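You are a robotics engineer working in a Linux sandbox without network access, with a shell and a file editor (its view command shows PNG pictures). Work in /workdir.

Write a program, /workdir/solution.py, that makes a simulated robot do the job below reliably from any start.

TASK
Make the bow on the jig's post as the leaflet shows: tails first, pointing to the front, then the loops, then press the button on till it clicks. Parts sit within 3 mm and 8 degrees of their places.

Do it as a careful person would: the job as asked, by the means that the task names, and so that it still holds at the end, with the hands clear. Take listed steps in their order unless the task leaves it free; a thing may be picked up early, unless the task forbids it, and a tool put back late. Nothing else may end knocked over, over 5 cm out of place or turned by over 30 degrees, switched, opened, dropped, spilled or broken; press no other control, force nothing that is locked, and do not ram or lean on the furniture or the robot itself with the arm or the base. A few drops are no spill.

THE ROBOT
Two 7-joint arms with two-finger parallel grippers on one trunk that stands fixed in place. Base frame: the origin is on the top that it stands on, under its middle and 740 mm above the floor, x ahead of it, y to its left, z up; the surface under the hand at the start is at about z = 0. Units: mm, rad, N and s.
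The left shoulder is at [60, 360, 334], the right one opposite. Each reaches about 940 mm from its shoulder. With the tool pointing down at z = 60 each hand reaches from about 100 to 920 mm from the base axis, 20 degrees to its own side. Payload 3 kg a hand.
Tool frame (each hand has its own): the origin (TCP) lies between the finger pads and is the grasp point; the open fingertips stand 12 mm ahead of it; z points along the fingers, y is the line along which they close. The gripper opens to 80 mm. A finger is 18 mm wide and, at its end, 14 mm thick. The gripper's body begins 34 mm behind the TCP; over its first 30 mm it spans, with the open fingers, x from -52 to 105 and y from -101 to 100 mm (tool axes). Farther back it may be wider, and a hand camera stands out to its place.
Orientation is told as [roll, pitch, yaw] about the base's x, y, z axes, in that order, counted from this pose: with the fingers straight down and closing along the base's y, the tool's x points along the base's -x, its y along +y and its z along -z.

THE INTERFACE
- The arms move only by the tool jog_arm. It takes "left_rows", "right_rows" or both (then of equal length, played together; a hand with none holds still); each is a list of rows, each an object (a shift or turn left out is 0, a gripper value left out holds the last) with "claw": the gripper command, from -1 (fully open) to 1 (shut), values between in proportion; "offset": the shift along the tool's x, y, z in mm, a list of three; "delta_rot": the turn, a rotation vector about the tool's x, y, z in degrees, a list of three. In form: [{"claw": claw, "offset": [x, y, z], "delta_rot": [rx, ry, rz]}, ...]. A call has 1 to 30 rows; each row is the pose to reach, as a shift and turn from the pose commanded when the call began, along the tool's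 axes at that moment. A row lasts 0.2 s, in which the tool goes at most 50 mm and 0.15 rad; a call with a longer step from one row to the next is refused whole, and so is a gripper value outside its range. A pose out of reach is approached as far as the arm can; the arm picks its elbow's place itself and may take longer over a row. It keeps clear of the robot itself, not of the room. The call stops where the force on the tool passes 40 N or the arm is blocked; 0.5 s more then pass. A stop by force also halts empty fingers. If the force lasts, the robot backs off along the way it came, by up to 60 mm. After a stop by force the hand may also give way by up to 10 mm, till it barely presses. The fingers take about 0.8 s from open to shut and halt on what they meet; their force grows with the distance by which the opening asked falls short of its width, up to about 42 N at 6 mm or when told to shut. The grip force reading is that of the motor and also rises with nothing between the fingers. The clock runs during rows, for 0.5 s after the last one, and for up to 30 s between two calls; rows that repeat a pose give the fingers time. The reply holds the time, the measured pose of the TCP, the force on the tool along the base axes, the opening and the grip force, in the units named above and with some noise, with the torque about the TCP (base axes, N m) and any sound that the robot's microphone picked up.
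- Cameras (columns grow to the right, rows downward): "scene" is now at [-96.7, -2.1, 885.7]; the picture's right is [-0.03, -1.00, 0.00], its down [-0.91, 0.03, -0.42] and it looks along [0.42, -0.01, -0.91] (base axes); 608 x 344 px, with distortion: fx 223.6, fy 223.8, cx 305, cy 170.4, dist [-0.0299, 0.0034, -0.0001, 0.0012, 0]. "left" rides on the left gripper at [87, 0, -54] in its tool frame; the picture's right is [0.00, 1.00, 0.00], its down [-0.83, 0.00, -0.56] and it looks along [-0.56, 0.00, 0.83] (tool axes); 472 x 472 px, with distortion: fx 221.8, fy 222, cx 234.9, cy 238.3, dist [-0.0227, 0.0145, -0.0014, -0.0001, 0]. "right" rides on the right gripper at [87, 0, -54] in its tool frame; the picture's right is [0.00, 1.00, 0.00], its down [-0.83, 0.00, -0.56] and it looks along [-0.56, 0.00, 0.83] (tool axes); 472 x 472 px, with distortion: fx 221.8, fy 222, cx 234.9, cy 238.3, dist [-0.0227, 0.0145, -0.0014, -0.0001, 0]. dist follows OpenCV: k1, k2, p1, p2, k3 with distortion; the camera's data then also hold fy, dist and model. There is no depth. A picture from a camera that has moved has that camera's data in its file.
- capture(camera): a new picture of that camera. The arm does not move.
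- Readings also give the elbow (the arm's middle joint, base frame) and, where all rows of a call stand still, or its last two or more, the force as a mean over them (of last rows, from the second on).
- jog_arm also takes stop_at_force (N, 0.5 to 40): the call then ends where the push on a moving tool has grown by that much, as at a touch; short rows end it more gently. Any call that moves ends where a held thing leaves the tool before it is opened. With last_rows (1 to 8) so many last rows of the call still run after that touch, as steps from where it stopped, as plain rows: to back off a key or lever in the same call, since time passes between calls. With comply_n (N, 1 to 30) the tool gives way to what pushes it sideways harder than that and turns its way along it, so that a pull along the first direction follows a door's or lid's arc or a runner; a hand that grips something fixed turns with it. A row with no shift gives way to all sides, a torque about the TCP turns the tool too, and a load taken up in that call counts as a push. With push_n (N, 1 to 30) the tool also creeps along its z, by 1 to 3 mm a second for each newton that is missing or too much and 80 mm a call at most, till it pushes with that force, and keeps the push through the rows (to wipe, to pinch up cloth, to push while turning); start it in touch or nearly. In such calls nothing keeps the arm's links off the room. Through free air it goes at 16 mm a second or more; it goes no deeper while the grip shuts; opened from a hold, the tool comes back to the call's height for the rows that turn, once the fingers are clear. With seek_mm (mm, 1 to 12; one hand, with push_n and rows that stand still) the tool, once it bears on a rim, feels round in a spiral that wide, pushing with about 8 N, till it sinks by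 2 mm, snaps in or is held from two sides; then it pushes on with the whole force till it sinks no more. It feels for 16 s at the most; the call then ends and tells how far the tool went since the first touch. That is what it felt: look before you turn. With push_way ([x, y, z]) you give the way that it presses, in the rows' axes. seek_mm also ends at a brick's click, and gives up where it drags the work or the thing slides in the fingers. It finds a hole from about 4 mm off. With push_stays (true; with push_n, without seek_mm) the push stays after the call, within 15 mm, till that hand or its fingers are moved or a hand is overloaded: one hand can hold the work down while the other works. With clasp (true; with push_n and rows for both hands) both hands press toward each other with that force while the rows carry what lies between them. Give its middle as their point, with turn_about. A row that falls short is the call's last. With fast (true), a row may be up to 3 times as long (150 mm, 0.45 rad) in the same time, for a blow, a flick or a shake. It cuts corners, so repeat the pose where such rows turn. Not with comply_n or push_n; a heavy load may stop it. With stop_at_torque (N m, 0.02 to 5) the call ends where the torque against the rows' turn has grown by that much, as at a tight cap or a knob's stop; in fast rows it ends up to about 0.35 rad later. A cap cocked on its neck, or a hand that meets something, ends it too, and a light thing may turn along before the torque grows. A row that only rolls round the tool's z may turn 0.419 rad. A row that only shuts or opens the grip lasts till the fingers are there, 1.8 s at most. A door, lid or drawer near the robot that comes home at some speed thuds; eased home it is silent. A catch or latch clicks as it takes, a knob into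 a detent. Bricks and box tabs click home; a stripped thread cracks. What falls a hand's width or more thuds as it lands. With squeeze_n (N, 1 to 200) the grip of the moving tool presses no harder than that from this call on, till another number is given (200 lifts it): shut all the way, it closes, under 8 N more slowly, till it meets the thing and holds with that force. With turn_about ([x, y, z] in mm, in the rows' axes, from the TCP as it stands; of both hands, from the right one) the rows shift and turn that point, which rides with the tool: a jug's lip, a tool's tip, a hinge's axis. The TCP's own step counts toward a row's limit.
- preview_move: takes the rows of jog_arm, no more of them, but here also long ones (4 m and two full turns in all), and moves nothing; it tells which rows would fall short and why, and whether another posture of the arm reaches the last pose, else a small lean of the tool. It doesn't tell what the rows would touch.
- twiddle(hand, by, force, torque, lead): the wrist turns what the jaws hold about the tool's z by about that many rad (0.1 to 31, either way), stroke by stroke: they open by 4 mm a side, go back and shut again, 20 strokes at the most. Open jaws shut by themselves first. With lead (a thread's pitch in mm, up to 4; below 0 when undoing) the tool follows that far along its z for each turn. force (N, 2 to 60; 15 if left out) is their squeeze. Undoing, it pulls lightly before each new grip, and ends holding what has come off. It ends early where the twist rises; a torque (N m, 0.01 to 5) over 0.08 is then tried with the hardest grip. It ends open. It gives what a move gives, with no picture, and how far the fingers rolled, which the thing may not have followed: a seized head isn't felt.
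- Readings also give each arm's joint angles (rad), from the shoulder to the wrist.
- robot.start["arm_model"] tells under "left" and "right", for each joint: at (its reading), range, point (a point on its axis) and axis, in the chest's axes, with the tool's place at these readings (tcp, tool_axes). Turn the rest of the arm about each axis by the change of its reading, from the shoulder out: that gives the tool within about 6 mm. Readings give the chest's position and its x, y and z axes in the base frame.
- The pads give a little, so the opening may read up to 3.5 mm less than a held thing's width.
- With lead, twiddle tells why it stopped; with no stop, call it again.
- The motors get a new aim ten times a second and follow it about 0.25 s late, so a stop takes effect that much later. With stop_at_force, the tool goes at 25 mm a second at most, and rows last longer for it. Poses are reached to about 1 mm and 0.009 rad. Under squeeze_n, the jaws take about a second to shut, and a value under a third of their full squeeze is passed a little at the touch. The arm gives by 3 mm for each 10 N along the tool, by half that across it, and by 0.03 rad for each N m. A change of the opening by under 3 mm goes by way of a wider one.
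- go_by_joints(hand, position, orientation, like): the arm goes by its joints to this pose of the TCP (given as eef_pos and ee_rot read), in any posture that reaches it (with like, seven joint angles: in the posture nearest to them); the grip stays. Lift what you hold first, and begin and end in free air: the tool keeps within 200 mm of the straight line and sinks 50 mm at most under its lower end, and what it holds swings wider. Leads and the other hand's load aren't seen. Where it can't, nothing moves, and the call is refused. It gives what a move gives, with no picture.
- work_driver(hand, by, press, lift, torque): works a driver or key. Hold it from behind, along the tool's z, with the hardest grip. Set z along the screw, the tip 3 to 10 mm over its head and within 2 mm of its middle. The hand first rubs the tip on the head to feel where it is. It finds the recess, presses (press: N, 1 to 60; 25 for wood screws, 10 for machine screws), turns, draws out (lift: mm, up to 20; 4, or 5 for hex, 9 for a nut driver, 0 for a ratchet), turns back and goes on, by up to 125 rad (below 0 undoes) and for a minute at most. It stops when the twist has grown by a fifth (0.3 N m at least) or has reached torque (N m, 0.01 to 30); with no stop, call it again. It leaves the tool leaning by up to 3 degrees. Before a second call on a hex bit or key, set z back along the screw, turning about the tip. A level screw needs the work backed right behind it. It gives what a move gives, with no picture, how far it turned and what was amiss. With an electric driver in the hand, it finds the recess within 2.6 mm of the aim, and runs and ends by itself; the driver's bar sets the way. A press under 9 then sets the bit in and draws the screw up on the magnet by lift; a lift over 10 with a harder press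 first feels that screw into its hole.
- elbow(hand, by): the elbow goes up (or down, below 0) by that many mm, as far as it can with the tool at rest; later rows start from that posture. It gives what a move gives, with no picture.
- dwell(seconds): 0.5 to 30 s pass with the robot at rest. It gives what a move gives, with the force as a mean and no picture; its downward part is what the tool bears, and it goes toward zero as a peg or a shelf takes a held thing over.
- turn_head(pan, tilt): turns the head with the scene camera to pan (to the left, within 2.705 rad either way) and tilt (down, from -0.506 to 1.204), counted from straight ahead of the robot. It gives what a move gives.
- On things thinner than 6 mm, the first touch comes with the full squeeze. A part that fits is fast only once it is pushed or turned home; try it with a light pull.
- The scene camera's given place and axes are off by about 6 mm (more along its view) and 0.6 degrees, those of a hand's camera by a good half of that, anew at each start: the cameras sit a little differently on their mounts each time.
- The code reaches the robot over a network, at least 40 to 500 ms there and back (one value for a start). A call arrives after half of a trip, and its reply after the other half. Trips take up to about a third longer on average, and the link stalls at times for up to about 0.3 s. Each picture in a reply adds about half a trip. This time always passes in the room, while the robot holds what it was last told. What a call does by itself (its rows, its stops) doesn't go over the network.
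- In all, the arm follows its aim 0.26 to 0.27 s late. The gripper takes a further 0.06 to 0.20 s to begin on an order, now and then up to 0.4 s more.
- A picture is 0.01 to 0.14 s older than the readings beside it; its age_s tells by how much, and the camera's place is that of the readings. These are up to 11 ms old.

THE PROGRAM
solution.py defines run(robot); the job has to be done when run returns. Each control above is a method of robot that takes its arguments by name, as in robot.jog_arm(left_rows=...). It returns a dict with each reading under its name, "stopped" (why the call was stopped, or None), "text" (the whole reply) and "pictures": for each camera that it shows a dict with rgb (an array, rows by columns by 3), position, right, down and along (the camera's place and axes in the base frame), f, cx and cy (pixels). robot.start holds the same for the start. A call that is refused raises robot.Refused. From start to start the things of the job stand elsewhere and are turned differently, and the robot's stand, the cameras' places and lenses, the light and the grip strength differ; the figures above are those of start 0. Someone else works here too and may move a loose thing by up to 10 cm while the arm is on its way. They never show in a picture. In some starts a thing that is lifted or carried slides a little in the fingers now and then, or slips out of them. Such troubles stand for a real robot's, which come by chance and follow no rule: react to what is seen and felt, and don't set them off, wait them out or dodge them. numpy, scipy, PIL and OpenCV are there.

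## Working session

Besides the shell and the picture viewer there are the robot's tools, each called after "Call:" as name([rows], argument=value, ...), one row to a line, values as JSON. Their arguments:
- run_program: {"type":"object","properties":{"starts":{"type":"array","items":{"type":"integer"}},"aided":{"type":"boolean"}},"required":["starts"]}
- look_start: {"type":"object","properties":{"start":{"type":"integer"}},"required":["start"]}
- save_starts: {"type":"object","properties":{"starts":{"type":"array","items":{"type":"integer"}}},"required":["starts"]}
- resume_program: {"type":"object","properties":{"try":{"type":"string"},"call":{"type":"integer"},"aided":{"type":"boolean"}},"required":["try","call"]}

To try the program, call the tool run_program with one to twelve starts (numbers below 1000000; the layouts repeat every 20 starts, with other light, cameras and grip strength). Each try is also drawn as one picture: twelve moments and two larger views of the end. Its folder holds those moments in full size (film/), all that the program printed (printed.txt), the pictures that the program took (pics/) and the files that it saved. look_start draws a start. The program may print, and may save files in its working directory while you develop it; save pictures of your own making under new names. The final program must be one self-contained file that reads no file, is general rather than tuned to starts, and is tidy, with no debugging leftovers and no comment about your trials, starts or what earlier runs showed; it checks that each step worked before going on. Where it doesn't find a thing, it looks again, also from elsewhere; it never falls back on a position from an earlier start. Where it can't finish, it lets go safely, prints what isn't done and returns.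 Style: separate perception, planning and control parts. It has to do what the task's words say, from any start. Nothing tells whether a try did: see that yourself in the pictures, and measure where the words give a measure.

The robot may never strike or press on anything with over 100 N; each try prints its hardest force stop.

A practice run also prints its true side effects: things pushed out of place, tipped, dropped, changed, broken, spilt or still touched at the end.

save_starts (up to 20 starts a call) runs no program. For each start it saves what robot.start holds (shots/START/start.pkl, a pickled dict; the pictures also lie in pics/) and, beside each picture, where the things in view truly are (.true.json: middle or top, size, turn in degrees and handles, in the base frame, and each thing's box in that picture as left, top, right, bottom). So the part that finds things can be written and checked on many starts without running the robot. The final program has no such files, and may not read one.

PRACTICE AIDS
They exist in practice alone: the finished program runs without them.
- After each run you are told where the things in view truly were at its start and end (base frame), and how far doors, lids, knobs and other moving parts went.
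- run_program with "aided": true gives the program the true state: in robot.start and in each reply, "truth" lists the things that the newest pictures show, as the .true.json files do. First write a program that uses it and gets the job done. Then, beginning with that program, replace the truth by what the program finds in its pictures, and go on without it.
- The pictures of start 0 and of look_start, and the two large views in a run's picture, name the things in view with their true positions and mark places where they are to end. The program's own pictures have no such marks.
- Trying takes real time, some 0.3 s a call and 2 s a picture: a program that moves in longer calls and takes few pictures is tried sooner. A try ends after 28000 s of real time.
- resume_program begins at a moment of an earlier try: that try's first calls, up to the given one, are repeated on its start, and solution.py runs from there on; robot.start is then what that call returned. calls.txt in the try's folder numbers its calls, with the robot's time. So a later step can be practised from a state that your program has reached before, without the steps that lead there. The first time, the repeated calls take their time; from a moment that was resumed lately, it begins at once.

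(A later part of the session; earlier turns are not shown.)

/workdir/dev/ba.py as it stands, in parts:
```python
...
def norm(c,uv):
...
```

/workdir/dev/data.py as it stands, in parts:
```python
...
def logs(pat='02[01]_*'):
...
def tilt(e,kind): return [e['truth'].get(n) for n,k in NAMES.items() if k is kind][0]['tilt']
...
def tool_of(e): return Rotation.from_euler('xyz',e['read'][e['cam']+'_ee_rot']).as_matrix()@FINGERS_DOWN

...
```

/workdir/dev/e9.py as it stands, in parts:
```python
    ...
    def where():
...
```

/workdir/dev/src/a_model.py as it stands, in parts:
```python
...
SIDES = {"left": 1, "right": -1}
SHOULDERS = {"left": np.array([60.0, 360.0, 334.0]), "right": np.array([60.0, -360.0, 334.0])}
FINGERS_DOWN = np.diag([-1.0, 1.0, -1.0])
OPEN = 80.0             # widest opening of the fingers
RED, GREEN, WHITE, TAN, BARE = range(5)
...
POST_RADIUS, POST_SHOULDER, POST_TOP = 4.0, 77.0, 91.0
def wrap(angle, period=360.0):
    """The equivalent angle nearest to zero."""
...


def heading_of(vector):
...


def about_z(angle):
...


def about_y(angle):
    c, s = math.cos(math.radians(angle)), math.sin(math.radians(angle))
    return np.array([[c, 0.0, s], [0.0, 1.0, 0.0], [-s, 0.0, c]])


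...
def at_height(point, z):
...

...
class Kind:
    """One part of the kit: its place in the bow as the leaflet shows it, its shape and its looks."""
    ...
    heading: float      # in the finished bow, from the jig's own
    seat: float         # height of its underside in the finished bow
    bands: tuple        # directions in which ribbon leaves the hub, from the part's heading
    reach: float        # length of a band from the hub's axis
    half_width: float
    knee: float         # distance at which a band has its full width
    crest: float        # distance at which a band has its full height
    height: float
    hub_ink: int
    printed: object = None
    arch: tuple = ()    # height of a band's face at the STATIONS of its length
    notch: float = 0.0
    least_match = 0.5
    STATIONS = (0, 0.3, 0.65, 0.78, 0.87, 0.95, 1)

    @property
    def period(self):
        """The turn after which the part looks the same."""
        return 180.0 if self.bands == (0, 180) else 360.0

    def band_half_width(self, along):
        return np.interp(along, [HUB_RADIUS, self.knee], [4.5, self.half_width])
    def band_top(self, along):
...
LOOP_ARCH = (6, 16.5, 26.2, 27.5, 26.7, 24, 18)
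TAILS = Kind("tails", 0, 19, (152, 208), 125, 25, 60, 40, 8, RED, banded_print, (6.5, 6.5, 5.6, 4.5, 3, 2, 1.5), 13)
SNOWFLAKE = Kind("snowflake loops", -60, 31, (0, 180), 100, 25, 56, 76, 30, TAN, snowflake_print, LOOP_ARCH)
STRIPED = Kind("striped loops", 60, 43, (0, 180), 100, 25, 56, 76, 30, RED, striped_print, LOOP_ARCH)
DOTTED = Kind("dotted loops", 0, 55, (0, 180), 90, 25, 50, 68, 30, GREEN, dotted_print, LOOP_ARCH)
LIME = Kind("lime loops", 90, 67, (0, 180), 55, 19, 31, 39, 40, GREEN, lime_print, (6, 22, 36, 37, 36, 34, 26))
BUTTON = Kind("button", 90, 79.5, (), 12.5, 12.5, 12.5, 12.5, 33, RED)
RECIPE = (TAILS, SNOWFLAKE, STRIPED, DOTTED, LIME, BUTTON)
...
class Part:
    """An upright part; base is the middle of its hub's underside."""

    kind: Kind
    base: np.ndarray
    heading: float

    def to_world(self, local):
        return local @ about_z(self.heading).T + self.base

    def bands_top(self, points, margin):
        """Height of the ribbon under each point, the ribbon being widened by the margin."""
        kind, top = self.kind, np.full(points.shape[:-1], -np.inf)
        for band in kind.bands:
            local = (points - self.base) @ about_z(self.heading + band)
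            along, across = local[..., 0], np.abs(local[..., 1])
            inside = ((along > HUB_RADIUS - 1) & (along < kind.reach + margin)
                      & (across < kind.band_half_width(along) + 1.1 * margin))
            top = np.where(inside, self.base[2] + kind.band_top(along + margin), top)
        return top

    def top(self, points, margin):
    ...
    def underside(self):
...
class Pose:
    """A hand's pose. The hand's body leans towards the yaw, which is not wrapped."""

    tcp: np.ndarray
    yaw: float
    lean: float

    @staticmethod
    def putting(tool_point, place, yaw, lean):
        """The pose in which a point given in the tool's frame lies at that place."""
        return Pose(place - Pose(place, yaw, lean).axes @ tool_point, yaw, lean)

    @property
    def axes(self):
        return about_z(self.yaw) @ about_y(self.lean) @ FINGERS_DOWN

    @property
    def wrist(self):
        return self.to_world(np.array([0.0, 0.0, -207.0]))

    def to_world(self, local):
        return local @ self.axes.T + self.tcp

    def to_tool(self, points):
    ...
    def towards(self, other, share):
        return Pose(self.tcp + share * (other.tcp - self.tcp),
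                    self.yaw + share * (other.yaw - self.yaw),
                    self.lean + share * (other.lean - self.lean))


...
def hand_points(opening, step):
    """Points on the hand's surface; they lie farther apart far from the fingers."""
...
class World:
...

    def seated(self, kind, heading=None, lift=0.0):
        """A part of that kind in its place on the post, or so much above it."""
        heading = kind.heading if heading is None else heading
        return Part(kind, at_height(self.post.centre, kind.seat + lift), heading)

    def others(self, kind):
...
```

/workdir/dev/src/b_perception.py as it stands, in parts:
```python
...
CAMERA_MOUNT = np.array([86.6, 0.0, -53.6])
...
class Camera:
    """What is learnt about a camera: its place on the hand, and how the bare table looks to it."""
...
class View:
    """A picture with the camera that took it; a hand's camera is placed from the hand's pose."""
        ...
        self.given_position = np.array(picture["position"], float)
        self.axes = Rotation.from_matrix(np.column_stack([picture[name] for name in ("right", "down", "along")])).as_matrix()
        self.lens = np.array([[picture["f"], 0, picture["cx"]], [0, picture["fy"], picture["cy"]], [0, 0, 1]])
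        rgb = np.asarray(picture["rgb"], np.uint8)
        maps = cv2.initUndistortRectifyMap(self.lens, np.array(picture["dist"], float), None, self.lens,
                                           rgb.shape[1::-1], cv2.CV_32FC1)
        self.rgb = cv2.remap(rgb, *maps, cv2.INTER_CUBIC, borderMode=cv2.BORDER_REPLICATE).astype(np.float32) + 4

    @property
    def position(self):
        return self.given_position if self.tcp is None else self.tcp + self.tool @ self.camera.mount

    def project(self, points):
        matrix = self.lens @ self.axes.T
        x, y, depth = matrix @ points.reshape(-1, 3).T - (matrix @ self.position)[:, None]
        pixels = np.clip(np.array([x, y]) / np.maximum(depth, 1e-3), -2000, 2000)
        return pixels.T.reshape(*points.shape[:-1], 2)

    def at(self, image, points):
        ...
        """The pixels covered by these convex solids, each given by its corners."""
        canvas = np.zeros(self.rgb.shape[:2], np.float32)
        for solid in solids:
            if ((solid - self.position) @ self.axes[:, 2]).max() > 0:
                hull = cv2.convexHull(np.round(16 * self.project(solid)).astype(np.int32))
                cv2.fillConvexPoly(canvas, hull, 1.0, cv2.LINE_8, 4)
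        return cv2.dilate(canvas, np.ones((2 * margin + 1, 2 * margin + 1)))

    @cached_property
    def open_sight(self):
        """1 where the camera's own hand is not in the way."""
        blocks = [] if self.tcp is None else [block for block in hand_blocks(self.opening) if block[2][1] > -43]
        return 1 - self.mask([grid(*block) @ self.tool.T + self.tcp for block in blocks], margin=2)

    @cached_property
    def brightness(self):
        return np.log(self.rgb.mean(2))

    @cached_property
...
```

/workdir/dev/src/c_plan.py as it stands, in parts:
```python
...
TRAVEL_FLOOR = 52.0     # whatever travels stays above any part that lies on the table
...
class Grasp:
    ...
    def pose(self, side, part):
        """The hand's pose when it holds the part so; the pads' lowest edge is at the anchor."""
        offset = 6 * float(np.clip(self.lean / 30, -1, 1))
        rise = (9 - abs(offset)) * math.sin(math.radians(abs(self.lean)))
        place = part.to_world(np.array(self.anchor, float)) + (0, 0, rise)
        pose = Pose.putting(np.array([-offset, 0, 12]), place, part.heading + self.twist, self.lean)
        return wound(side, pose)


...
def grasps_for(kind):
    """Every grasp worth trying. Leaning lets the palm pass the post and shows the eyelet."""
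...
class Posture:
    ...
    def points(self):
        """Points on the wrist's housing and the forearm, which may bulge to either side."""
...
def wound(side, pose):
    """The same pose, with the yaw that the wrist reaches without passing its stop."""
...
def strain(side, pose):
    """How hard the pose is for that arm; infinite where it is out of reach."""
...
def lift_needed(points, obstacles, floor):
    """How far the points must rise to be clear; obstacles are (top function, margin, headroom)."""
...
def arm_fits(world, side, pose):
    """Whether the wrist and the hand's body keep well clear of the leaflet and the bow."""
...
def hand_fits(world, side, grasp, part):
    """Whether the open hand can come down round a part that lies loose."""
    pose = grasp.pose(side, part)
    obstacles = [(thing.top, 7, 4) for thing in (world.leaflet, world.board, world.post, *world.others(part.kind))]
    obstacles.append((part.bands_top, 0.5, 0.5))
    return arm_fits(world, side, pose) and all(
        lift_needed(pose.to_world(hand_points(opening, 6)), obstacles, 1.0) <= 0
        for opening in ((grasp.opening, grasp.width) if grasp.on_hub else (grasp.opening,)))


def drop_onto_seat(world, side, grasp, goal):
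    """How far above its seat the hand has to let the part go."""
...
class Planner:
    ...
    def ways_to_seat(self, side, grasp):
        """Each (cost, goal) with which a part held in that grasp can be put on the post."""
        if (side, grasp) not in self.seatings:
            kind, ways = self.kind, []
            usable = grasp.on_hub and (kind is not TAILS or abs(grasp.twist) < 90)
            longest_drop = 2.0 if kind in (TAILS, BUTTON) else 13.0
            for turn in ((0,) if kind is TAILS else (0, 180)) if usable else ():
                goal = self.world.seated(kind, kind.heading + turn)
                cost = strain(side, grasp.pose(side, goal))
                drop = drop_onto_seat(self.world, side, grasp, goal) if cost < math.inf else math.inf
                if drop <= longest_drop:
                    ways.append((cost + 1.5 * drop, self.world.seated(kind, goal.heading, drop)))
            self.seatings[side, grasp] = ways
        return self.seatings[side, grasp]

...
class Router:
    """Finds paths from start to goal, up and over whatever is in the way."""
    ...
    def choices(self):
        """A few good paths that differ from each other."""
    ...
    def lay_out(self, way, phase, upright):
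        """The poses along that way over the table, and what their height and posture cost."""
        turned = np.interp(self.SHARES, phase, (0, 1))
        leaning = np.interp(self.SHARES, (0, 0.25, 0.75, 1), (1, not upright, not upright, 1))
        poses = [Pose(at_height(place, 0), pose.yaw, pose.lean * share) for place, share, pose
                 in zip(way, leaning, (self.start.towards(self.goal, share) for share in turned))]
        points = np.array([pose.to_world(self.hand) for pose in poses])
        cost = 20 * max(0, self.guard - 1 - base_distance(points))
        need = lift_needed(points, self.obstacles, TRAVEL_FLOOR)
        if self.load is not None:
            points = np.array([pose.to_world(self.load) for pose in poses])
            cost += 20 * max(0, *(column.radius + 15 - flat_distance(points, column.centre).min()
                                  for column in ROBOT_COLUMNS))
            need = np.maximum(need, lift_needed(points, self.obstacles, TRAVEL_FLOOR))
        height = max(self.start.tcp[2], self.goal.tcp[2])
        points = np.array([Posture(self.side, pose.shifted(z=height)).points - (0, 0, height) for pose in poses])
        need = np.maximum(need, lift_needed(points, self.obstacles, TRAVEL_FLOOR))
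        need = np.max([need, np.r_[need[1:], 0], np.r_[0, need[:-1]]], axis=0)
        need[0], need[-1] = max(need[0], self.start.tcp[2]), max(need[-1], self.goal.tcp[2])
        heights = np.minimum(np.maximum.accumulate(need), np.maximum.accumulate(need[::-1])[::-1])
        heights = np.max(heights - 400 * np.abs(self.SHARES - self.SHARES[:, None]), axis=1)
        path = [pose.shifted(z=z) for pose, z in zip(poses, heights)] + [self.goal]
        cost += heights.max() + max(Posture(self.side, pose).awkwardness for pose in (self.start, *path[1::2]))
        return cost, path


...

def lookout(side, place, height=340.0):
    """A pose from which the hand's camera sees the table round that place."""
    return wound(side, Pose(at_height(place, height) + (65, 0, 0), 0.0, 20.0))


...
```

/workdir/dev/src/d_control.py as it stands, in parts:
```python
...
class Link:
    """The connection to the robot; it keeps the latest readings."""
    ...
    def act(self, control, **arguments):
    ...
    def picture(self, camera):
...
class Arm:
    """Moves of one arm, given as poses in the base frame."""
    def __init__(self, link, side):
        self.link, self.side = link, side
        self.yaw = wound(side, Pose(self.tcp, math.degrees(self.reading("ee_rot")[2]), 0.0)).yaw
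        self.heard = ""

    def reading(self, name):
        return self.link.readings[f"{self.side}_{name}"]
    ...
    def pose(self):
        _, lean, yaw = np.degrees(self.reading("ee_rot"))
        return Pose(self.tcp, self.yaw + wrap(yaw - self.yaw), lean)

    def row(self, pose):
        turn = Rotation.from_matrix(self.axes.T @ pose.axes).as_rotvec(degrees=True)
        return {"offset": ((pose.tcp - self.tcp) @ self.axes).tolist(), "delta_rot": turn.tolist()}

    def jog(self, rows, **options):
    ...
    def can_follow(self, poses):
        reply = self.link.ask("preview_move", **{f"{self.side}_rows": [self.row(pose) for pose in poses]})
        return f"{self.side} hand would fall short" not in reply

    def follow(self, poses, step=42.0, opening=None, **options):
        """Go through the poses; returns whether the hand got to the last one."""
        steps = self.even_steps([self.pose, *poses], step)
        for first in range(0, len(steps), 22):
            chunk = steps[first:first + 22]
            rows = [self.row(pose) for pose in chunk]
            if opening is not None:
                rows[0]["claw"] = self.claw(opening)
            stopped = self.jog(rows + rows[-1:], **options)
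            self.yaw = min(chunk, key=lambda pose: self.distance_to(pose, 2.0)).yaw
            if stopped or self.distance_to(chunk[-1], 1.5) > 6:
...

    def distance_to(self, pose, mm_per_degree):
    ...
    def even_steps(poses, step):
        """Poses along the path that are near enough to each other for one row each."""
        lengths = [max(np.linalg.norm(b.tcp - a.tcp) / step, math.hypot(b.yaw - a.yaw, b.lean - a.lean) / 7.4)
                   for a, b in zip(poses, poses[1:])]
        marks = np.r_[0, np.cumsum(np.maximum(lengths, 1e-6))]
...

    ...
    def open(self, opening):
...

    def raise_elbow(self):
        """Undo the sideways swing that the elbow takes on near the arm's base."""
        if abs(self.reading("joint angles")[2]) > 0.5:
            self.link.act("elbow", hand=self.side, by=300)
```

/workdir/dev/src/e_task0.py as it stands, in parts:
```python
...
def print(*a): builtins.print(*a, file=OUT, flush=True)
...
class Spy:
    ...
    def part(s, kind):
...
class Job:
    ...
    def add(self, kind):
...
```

```bash
cd /workdir/dev; cat > /tmp/v.py <<'E'
exec(open('/workdir/dev/data.py').read())
for name,L in logs():
    o=name[9:]
    for c in SIDES:
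        es=[e for e in L if e['cam']==c]; d=np.array([np.array(e['pic']['position'])-e['read'][c+'_eef_pos'] for e in es]); T=np.array([tool_of(e) for e in es])
        b=d-T@CAMERA_MOUNT; t=np.einsum('ni,nij->nj',b,T)
        o+=f' | {c[0]} base {b.mean(0).round(1)} sd {np.linalg.norm(b.std(0)):.2f} tool {t.mean(0).round(1)} sd {np.linalg.norm(t.std(0)):.2f}'
    print(o)
E
python /tmp/v.py
```

```text
20 | l base [-0.5  0.2 -0.3] sd 0.64 tool [0.5 0.1 0.6] sd 0.48 | r base [ 0.3 -1.7  0.4] sd 0.32 tool [ 1.1 -0.8  0. ] sd 1.16
21 | l base [-0.4  0.  -0.2] sd 0.27 tool [ 0.1 -0.   0.3] sd 0.49 | r base [ 0.8 -1.2  0.4] sd 0.31 tool [ 0.8 -0.4 -0.3] sd 1.17
22 | l base [-0.3 -0.2 -0.2] sd 0.28 tool [ 0.1 -0.2  0.3] sd 0.40 | r base [ 1.4 -0.7  0.4] sd 0.28 tool [ 0.3 -0.8 -0.4] sd 1.34
24 | l base [ 0.  -0.3 -0.2] sd 0.27 tool [-0.1 -0.2  0.2] sd 0.32 | r base [0.9 0.8 0.3] sd 0.27 tool [-0.7 -0.3 -0.5] sd 0.83
25 | l base [-0.3 -0.1 -0.2] sd 0.27 tool [ 0.2 -0.   0.3] sd 0.32 | r base [ 1.  -1.   0.4] sd 0.29 tool [ 0.3 -1.1 -0.3] sd 0.86
26 | l base [ 0.1 -0.4 -0.2] sd 0.28 tool [ 0.1 -0.1  0.3] sd 0.40 | r base [1.2 0.7 0.4] sd 0.36 tool [-1.   0.4 -0.6] sd 0.76
27 | l base [ 0.3  0.3 -0.2] sd 0.23 tool [-0.1  0.1  0.2] sd 0.45 | r base [-1.5  0.5  0.3] sd 0.28 tool [ 1.1  0.6 -0.1] sd 1.10
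28 | l base [-0.4  0.  -0.2] sd 0.31 tool [ 0.2 -0.1  0.3] sd 0.35 | r base [ 0.7 -0.8  0.3] sd 0.37 tool [ 0.4 -0.8  0. ] sd 0.77
29 | l base [-0.2  0.3 -0.2] sd 0.26 tool [0.1 0.2 0.3] sd 0.29 | r base [-0.4 -1.   0.3] sd 0.31 tool [ 0.8 -0.1 -0. ] sd 0.82
30 | l base [-0.1 -0.1 -0.3] sd 0.35 tool [-0.  -0.1  0.3] sd 0.34 | r base [0.4 1.2 0.4] sd 0.31 tool [-0.8  0.1 -0.7] sd 0.82
31 | l base [ 0.2  0.3 -0.2] sd 0.28 tool [-0.2  0.2  0.1] sd 0.42 | r base [-1.3 -0.1  0.4] sd 0.43 tool [ 0.2  0.4 -0.4] sd 1.31
32 | l base [ 0.3  0.2 -0.1] sd 0.32 tool [-0.1  0.   0.1] sd 0.46 | r base [-1.1  0.3  0.4] sd 0.34 tool [ 0.3  0.9 -0.3] sd 0.71
33 | l base [-0.1  0.4 -0.3] sd 0.32 tool [-0.1  0.2  0.2] sd 0.49 | r base [-1.2 -1.1  0.5] sd 0.36 tool [ 0.5  0.7 -0.6] sd 1.44
34 | l base [ 0.1  0.4 -0.2] sd 0.37 tool [0.2 0.2 0.3] sd 0.43 | r base [-1.1 -0.5  0.4] sd 0.29 tool [ 0.9  0.2 -0.1] sd 0.93
36 | l base [ 0.3  0.  -0.2] sd 0.35 tool [-0.2  0.1  0.2] sd 0.45 | r base [-0.8  0.9  0.4] sd 0.27 tool [ 0.8 -0.9 -0. ] sd 0.57
37 | l base [-0.6 -0.1 -0.4] sd 0.76 tool [ 0.7 -0.2  0.7] sd 0.33 | r base [0.7 1.1 0.4] sd 0.32 tool [-0.8 -0.1 -0.7] sd 0.81
38 | l base [ 0.1  0.4 -0.2] sd 0.25 tool [-0.1  0.2  0.2] sd 0.47 | r base [-1.2 -0.2  0.4] sd 0.33 tool [ 0.2  0.5 -0.4] sd 1.14
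39 | l base [ 0.3 -0.3 -0.2] sd 0.43 tool [-0.3 -0.2  0.1] sd 0.52 | r base [0.5 1.1 0.3] sd 0.34 tool [-0.8  0.1 -0.6] sd 0.85
47 | l base [ 0.4 -0.1 -0.2] sd 0.32 tool [-0.   0.1  0.3] sd 0.46 | r base [-0.5  1.3  0.4] sd 0.33 tool [-0.3  0.9 -0.6] sd 1.07
```

```bash
cd /workdir/runs; for r in 021_start30 021_start31 021_start33 021_start38 020_start22; do f=$r/trace.txt; [ -f $f ] || f=$r/printed.txt; sed -n '/^button/,$p' $f | grep -E 'shut|on post|comply|press|heard|released' | cut -c1-110; done; grep -h -E 'on post|comply' 021*/trace.txt | awk '{print $1,($1=="on"?$3:$2)}' | sort | uniq -c | sort -k2,2 -k3,3n | awk '{printf "%s:%sx%s ",$2,$3,$1}'
```

```text
   shut 24.0 [ 389. -275.    0.] h -68.0 tilt 0 z [0.0, 33.0]
   on post: 1.4 above [360.  120.   80.5] h -52.0 tilt 0 z [81.0, 114.0]
       ['heard: snap']
   press 6.5 [361.  121.   79.5] h -52.0 tilt 0 z [80.0, 113.0]
   released [360.  120.   79.5] h -52.0 tilt 0 z [80.0, 113.0]
   shut 23.6 [443.   1.   0.] h 0.0 tilt 0 z [0.0, 33.0]
   on post: 1.3 above [361.  320.   80.5] h -28.0 tilt 0 z [81.0, 114.0]
       ['heard: snap']
   press 6.599999999999994 [361.  321.   79.5] h -28.0 tilt 0 z [79.0, 113.0]
   released [360.  320.   79.5] h -28.0 tilt 0 z [80.0, 113.0]
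   shut 24.1 [445. -92.   0.] h 139.0 tilt 0 z [0.0, 33.0]
   on post: 1.5 above [360.  319.   80.5] h 109.0 tilt 0 z [81.0, 114.0]
       ['heard: snap']
   press 6.6000000000000085 [360.  320.   79.5] h 109.0 tilt 0 z [79.0, 113.0]
   released [360.  320.   79.5] h 109.0 tilt 0 z [80.0, 113.0]
   shut 23.8 [573. -39.   0.] h -122.0 tilt 0 z [0.0, 33.0]
   on post: 1.2 above [359.  320.   80.5] h -121.0 tilt 0 z [81.0, 114.0]
       ['heard: snap']
   press 6.599999999999994 [360.  320.   79.5] h -121.0 tilt 0 z [79.0, 113.0]
   released [360.  320.   79.5] h -121.0 tilt 0 z [80.0, 113.0]
   shut 24.1 [585. -38.   0.] h -27.0 tilt 0 z [0.0, 33.0]
   on post: 1.2 above [361.  320.   80.5] h -27.0 tilt 0 z [81.0, 114.0]
       ['heard: snap']
   press 6.599999999999994 [361.  321.   79.5] h -27.0 tilt 1 z [79.0, 113.0]
   released [360.  320.   79.5] h -27.0 tilt 0 z [80.0, 113.0]
comply::-0.2x2 comply::0.0x2 comply::0.4x2 comply::0.7x1 on:-0.8x1 on:-0.6x1 on:-0.4x2 on:-0.3x1 on:-0.2x3 on:-0.1x2 on:0.0x3 on:0.1x6 on:0.2x4 on:0.4x2 on:0.5x4 on:0.6x3 on:0.7x3 on:0.8x2 on:0.9x1 on:1.2x1 on:1.3x2 on:1.4x4 on:1.5x4 on:9.6x1 on:21.6x1 on:22.6x1 on:39.1x1 on:57.4x1 on:57.7x1 on:58.0x1 
```

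```bash
cd /workdir/dev; cp -r src src_aided; python - <<'E'
s=open('src/a_model.py').read()
s=s.replace('''def about_y(angle):''','''def about_x(angle):
    c, s = math.cos(math.radians(angle)), math.sin(math.radians(angle))
    return np.array([[1.0, 0.0, 0.0], [0.0, c, -s], [0.0, s, c]])


def about_y(angle):''')
s=s.replace('''    """An upright part; base is the middle of its hub's underside."""

    kind: Kind
    base: np.ndarray
    heading: float

    def to_world(self, local):
        return local @ about_z(self.heading).T + self.base

    def bands_top(self, points, margin):
        """Height of the ribbon under each point, the ribbon being widened by the margin."""
        kind, top = self.kind, np.full(points.shape[:-1], -np.inf)
''','''    """A part as it lies; base is the middle of its hub's underside, and tilt is about x, then y."""

    kind: Kind
    base: np.ndarray
    heading: float
    tilt: tuple = (0.0, 0.0)

    @cached_property
    def axes(self):
        return about_y(self.tilt[1]) @ about_x(self.tilt[0]) @ about_z(self.heading)

    @property
    def on_table(self):
        return self.base[2] == 0 and not any(self.tilt)

    def to_world(self, local):
        return local @ self.axes.T + self.base

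    def bands_top(self, points, margin, profile=Kind.band_top):
        """Height of the ribbon under each point, the ribbon being widened by the margin."""
        kind, top = self.kind, np.full(points.shape[:-1], -np.inf)
        floor = self.base[2] - (points - self.base)[..., :2] @ self.axes[:2, 2] / self.axes[2, 2]
''').replace("top = np.where(inside, self.base[2] + kind.band_top(along + margin), top)","top = np.where(inside, floor + profile(kind, along + margin), top)")
s=s.replace('''    lean: float

    @staticmethod
    def putting''','''    lean: float
    roll: float = 0.0

    @staticmethod
    def from_axes(tcp, axes):
        roll, lean, yaw = Rotation.from_matrix(axes @ FINGERS_DOWN).as_euler("xyz", degrees=True)
        return Pose(tcp, yaw, lean, roll)

    @staticmethod
    def putting''')
s=s.replace('''    @property
    def axes(self):
        return about_z(self.yaw) @ about_y(self.lean) @ FINGERS_DOWN''','''    @cached_property
    def axes(self):
        return about_z(self.yaw) @ about_y(self.lean) @ about_x(self.roll) @ FINGERS_DOWN''')
s=s.replace('''                    self.lean + share * (other.lean - self.lean))''','''                    self.lean + share * (other.lean - self.lean),
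                    self.roll + share * (other.roll - self.roll))''')
s=s.replace('''    def seated(self, kind, heading=None, lift=0.0):
        """A part of that kind in its place on the post, or so much above it."""
        heading = kind.heading if heading is None else heading
        return Part(kind, at_height(self.post.centre, kind.seat + lift), heading)
''','''    def seated(self, kind, turn=0.0, lift=0.0):
        """A part of that kind in its place on the post, or so much turned from it and above it."""
        return Part(kind, at_height(self.post.centre, kind.seat + lift), self.board.heading + kind.heading + turn)

    def turn_needed(self, part):
        return wrap(self.seated(part.kind).heading - part.heading, part.kind.period)
''')
s=s.replace('''    hub_ink: int
''','''    hub_ink: int
    least_likeness: float   # below this correlation with its pattern, a thing is not this part
''').replace("    least_match = 0.5\n","")
s=s.replace('40, 8, RED, banded_print, (6.5','40, 8, RED, 0.78, banded_print,\n             (6.5').replace('TAN, snowflake_print','TAN, 0.44, snowflake_print').replace('RED, striped_print','RED, 0.64, striped_print').replace('GREEN, dotted_print','GREEN, 0.6, dotted_print').replace('GREEN, lime_print','GREEN, 0.56, lime_print').replace('33, RED)','33, RED, 0.6)')
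open('src/a_model.py','w').write(s)

s=open('src/c_plan.py').read()
s=s.replace('''        place = part.to_world(np.array(self.anchor, float)) + (0, 0, rise)
        pose = Pose.putting(np.array([-offset, 0, 12]), place, part.heading + self.twist, self.lean)
        return wound(side, pose)
''','''        local = Pose.putting(np.array([-offset, 0, 12]), np.add(self.anchor, (0, 0, rise)), self.twist, self.lean)
        if any(part.tilt):
            return wound(side, Pose.from_axes(part.to_world(local.tcp), part.axes @ local.axes))
        return wound(side, Pose(part.to_world(local.tcp), part.heading + self.twist, self.lean))


@dataclass(frozen=True, eq=False)
class Hold:
    """A part in the hand, as it lay when the hand was in that pose."""

    side: str
    pose: Pose
    part: Part

    @property
    def load(self):
        return self.pose.to_tool(self.part.underside())

    def carried_to(self, pose):
        """The part when the hand is in that pose, and holds it upright."""
        axes = pose.axes @ self.pose.axes.T @ self.part.axes
        return Part(self.part.kind, pose.to_world(self.pose.to_tool(self.part.base)), heading_of(axes[:, 0]))

    def pose_for(self, goal):
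        turn = goal.axes @ self.part.axes.T
        return wound(self.side, Pose.from_axes(goal.base + turn @ (self.pose.tcp - self.part.base), turn @ self.pose.axes))
''')
s=s.replace("goal = self.world.seated(kind, kind.heading + turn)","goal = self.world.seated(kind, turn)").replace("self.world.seated(kind, goal.heading, drop)","self.world.seated(kind, turn, drop)")
s=s.replace('''    obstacles = [(thing.top, 7, 4) for thing in (world.leaflet, world.board, world.post, *world.others(part.kind))]
    obstacles.append((part.bands_top, 0.5, 0.5))
''','''    obstacles = [(thing.top, 7, 4) for thing in (world.leaflet, world.post, *world.others(part.kind))]
    obstacles += [(world.board.top, 5, 1), (part.bands_top, 0.5, 0.5)]
''')
s=s.replace("Pose(at_height(place, 0), pose.yaw, pose.lean * share)","Pose(at_height(place, 0), pose.yaw, pose.lean * share, pose.roll)")
a=s.index('def lookout')
s=s[:a]+'''def turning_grasps(world, part):
    """Each (side, grasp) with which a hand can turn a part that is on the post, the best first."""
    ends, ways = (part, replace(part, heading=part.heading + world.turn_needed(part))), []
    for side, grasp in itertools.product(SIDES, grasps_for(part.kind)):
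        cost = grasp.cost + max(strain(side, grasp.pose(side, end)) for end in ends)
        if grasp.on_hub and cost < math.inf and (part.kind is not TAILS or abs(grasp.twist) < 90):
            short = max(drop_onto_seat(world, side, replace(grasp, width=grasp.width + 7), end) for end in ends)
            if short < 5:
                ways.append((cost + 4 * short, side, replace(grasp, anchor=(0, 0, grasp.anchor[2] + short))))
    return [way[1:] for way in sorted(ways, key=lambda way: way[0])]


def lookout(side, place, height, yaw=0.0, lean=24.0):
    """A pose from which the hand's camera looks nearly straight down on that place."""
    return wound(side, Pose(at_height(place, height) + about_z(yaw) @ (0.17 * height, 0, 0), yaw, lean))


def lookouts(world, place, height):
    """Each (side, pose) from which a hand can look down on that place, the easiest first."""
    ways = [(strain(side, pose) + 0.1 * abs(yaw) + 0.4 * (24 - lean) + 0.1 * max(0, -place[1] * SIDES[side]), side, pose)
            for side, yaw, lean in itertools.product(SIDES, range(-150, 181, 30), (24, 10))
            for pose in [lookout(side, place, height, yaw, lean)] if is_clear(world, side, pose)]
    return [way[1:] for way in sorted(ways, key=lambda way: way[0]) if way[0] < math.inf]


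def is_clear(world, side, pose):
    obstacles = [(thing.top, 20, 15) for thing in (world.leaflet, world.post, *world.stacked.values())]
    return arm_fits(world, side, pose) and lift_needed(pose.to_world(hand_points(OPEN, 18)), obstacles, TRAVEL_FLOOR) <= 0


def post_lookouts(world, side):
    """Two poses, a quarter turn apart, with the post's tip close before the hand's camera."""
    place = at_height(world.post.centre, POST_TOP + 35)
    pairs = [[wound(side, Pose(place, yaw + turn, 10.0)) for turn in (-45, 45)] for yaw in range(-90, 91, 15)]
    return min(pairs, key=lambda pair: sum(strain(side, pose) + 1000 * (not arm_fits(world, side, pose)) for pose in pair))


def parking(world, side, busy_y):
    """A pose out of the way of the other arm, which works at that y and on its own side of it."""
    sign, shoulder, middle = SIDES[side], SHOULDERS[side], world.board.centre[1]
    sideways = np.clip(sign * (np.clip(busy_y, middle - 300, middle + 300) - shoulder[1]) + 400, -80, 310)
    heading = sign * math.degrees(math.asin(sideways / 380))
    return Pose(at_height(shoulder + about_z(heading) @ (380, 0, 0), 340.0), heading, 0.0)


'''
open('src/c_plan.py','w').write(s)

s=open('src/d_control.py').read()
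s=s.replace('''        self.heard = ""

''','''        self.camera = Camera(CAMERA_MOUNT)
        self.heard = ""

''',1)
s=s.replace('''        _, lean, yaw = np.degrees(self.reading("ee_rot"))
        return Pose(self.tcp, self.yaw + wrap(yaw - self.yaw), lean)

    def row(self, pose):
        turn = Rotation.from_matrix(self.axes.T @ pose.axes).as_rotvec(degrees=True)
        return {"offset": ((pose.tcp - self.tcp) @ self.axes).tolist(), "delta_rot": turn.tolist()}
''','''        roll, lean, yaw = np.degrees(self.reading("ee_rot"))
        return Pose(self.tcp, self.yaw + wrap(yaw - self.yaw), lean, roll)

    @property
    def holds(self):
        return 10 < self.opening < OPEN - 15

    def view(self, picture=None):
        return View(picture or self.link.picture(self.side), self.camera, self.tcp, self.axes, self.opening)

    def rows(self, poses):
        """The poses as rows; a turn goes on past half a circle the way it began."""
        rows, last = [], np.zeros(3)
        for pose in poses:
            turn = Rotation.from_matrix(self.axes.T @ pose.axes).as_rotvec(degrees=True)
            other_way = turn * (1 - 360 / max(np.linalg.norm(turn), 1e-6))
            last = min(turn, other_way, key=lambda way: np.linalg.norm(way - last))
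            rows.append({"offset": ((pose.tcp - self.tcp) @ self.axes).tolist(), "delta_rot": last.tolist()})
        return rows
''')
s=s.replace("[self.row(pose) for pose in poses]","self.rows(poses)").replace("[self.row(pose) for pose in chunk]","self.rows(chunk)")
s=s.replace("math.hypot(b.yaw - a.yaw, b.lean - a.lean) / 7.4)\n","math.hypot(b.yaw - a.yaw, b.lean - a.lean, b.roll - a.roll) / 7.4)\n")
a=s.index('    def raise_elbow')
s=s[:a]+'''    def raise_elbow(self):
        """Undo the sideways swing that the elbow takes on near the arm's base."""
        self.link.act("elbow", hand=self.side, by=300)


class Pilot:
    """Takes the arms across the table, clear of each other and of what is known to be there."""

    def __init__(self, robot, world):
        self.link, self.world = Link(robot), world
        self.arms = {side: Arm(self.link, side) for side in SIDES}

    def go(self, arm, pose, load=None):
        """Returns whether the hand got there, with its load if it has one; an empty hand opens."""
        for attempt in range(3):
            if load is not None and not arm.holds:
                return False
            if attempt:
                arm.raise_elbow()
            path = next(filter(arm.can_follow, Router(self.world, arm.side, arm.pose, pose, load).choices()), None)
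            if path and arm.follow(path, opening=OPEN if load is None else None):
                return load is None or arm.holds
            if attempt and not path:
                break
        return False

    def park(self, arm, busy_y):
        pose = parking(self.world, arm.side, busy_y)
        if arm.distance_to(pose, 1) > 40:
            self.go(arm, pose)
            if abs(arm.reading("joint angles")[2]) > 0.5:
                arm.raise_elbow()

    def free_arm(self, side, *places):
        """That arm, with the other one out of its way to these places."""
        other = next(arm for arm in self.arms.values() if arm.side != side)
        self.park(other, SIDES[other.side] * max(SIDES[other.side] * place[1] for place in places))
        return self.arms[side]


'''
open('src/d_control.py','w').write(s)
E
sed -n '/^def pose_row/,$p' src/b_perception.py | head -5
```

```text
def pose_row(part):
    return np.r_[part.base, part.heading]


def fit_part(evidences, part, free=(1, 1, 0, 1), blurs=(2.5, 0.6)):
```

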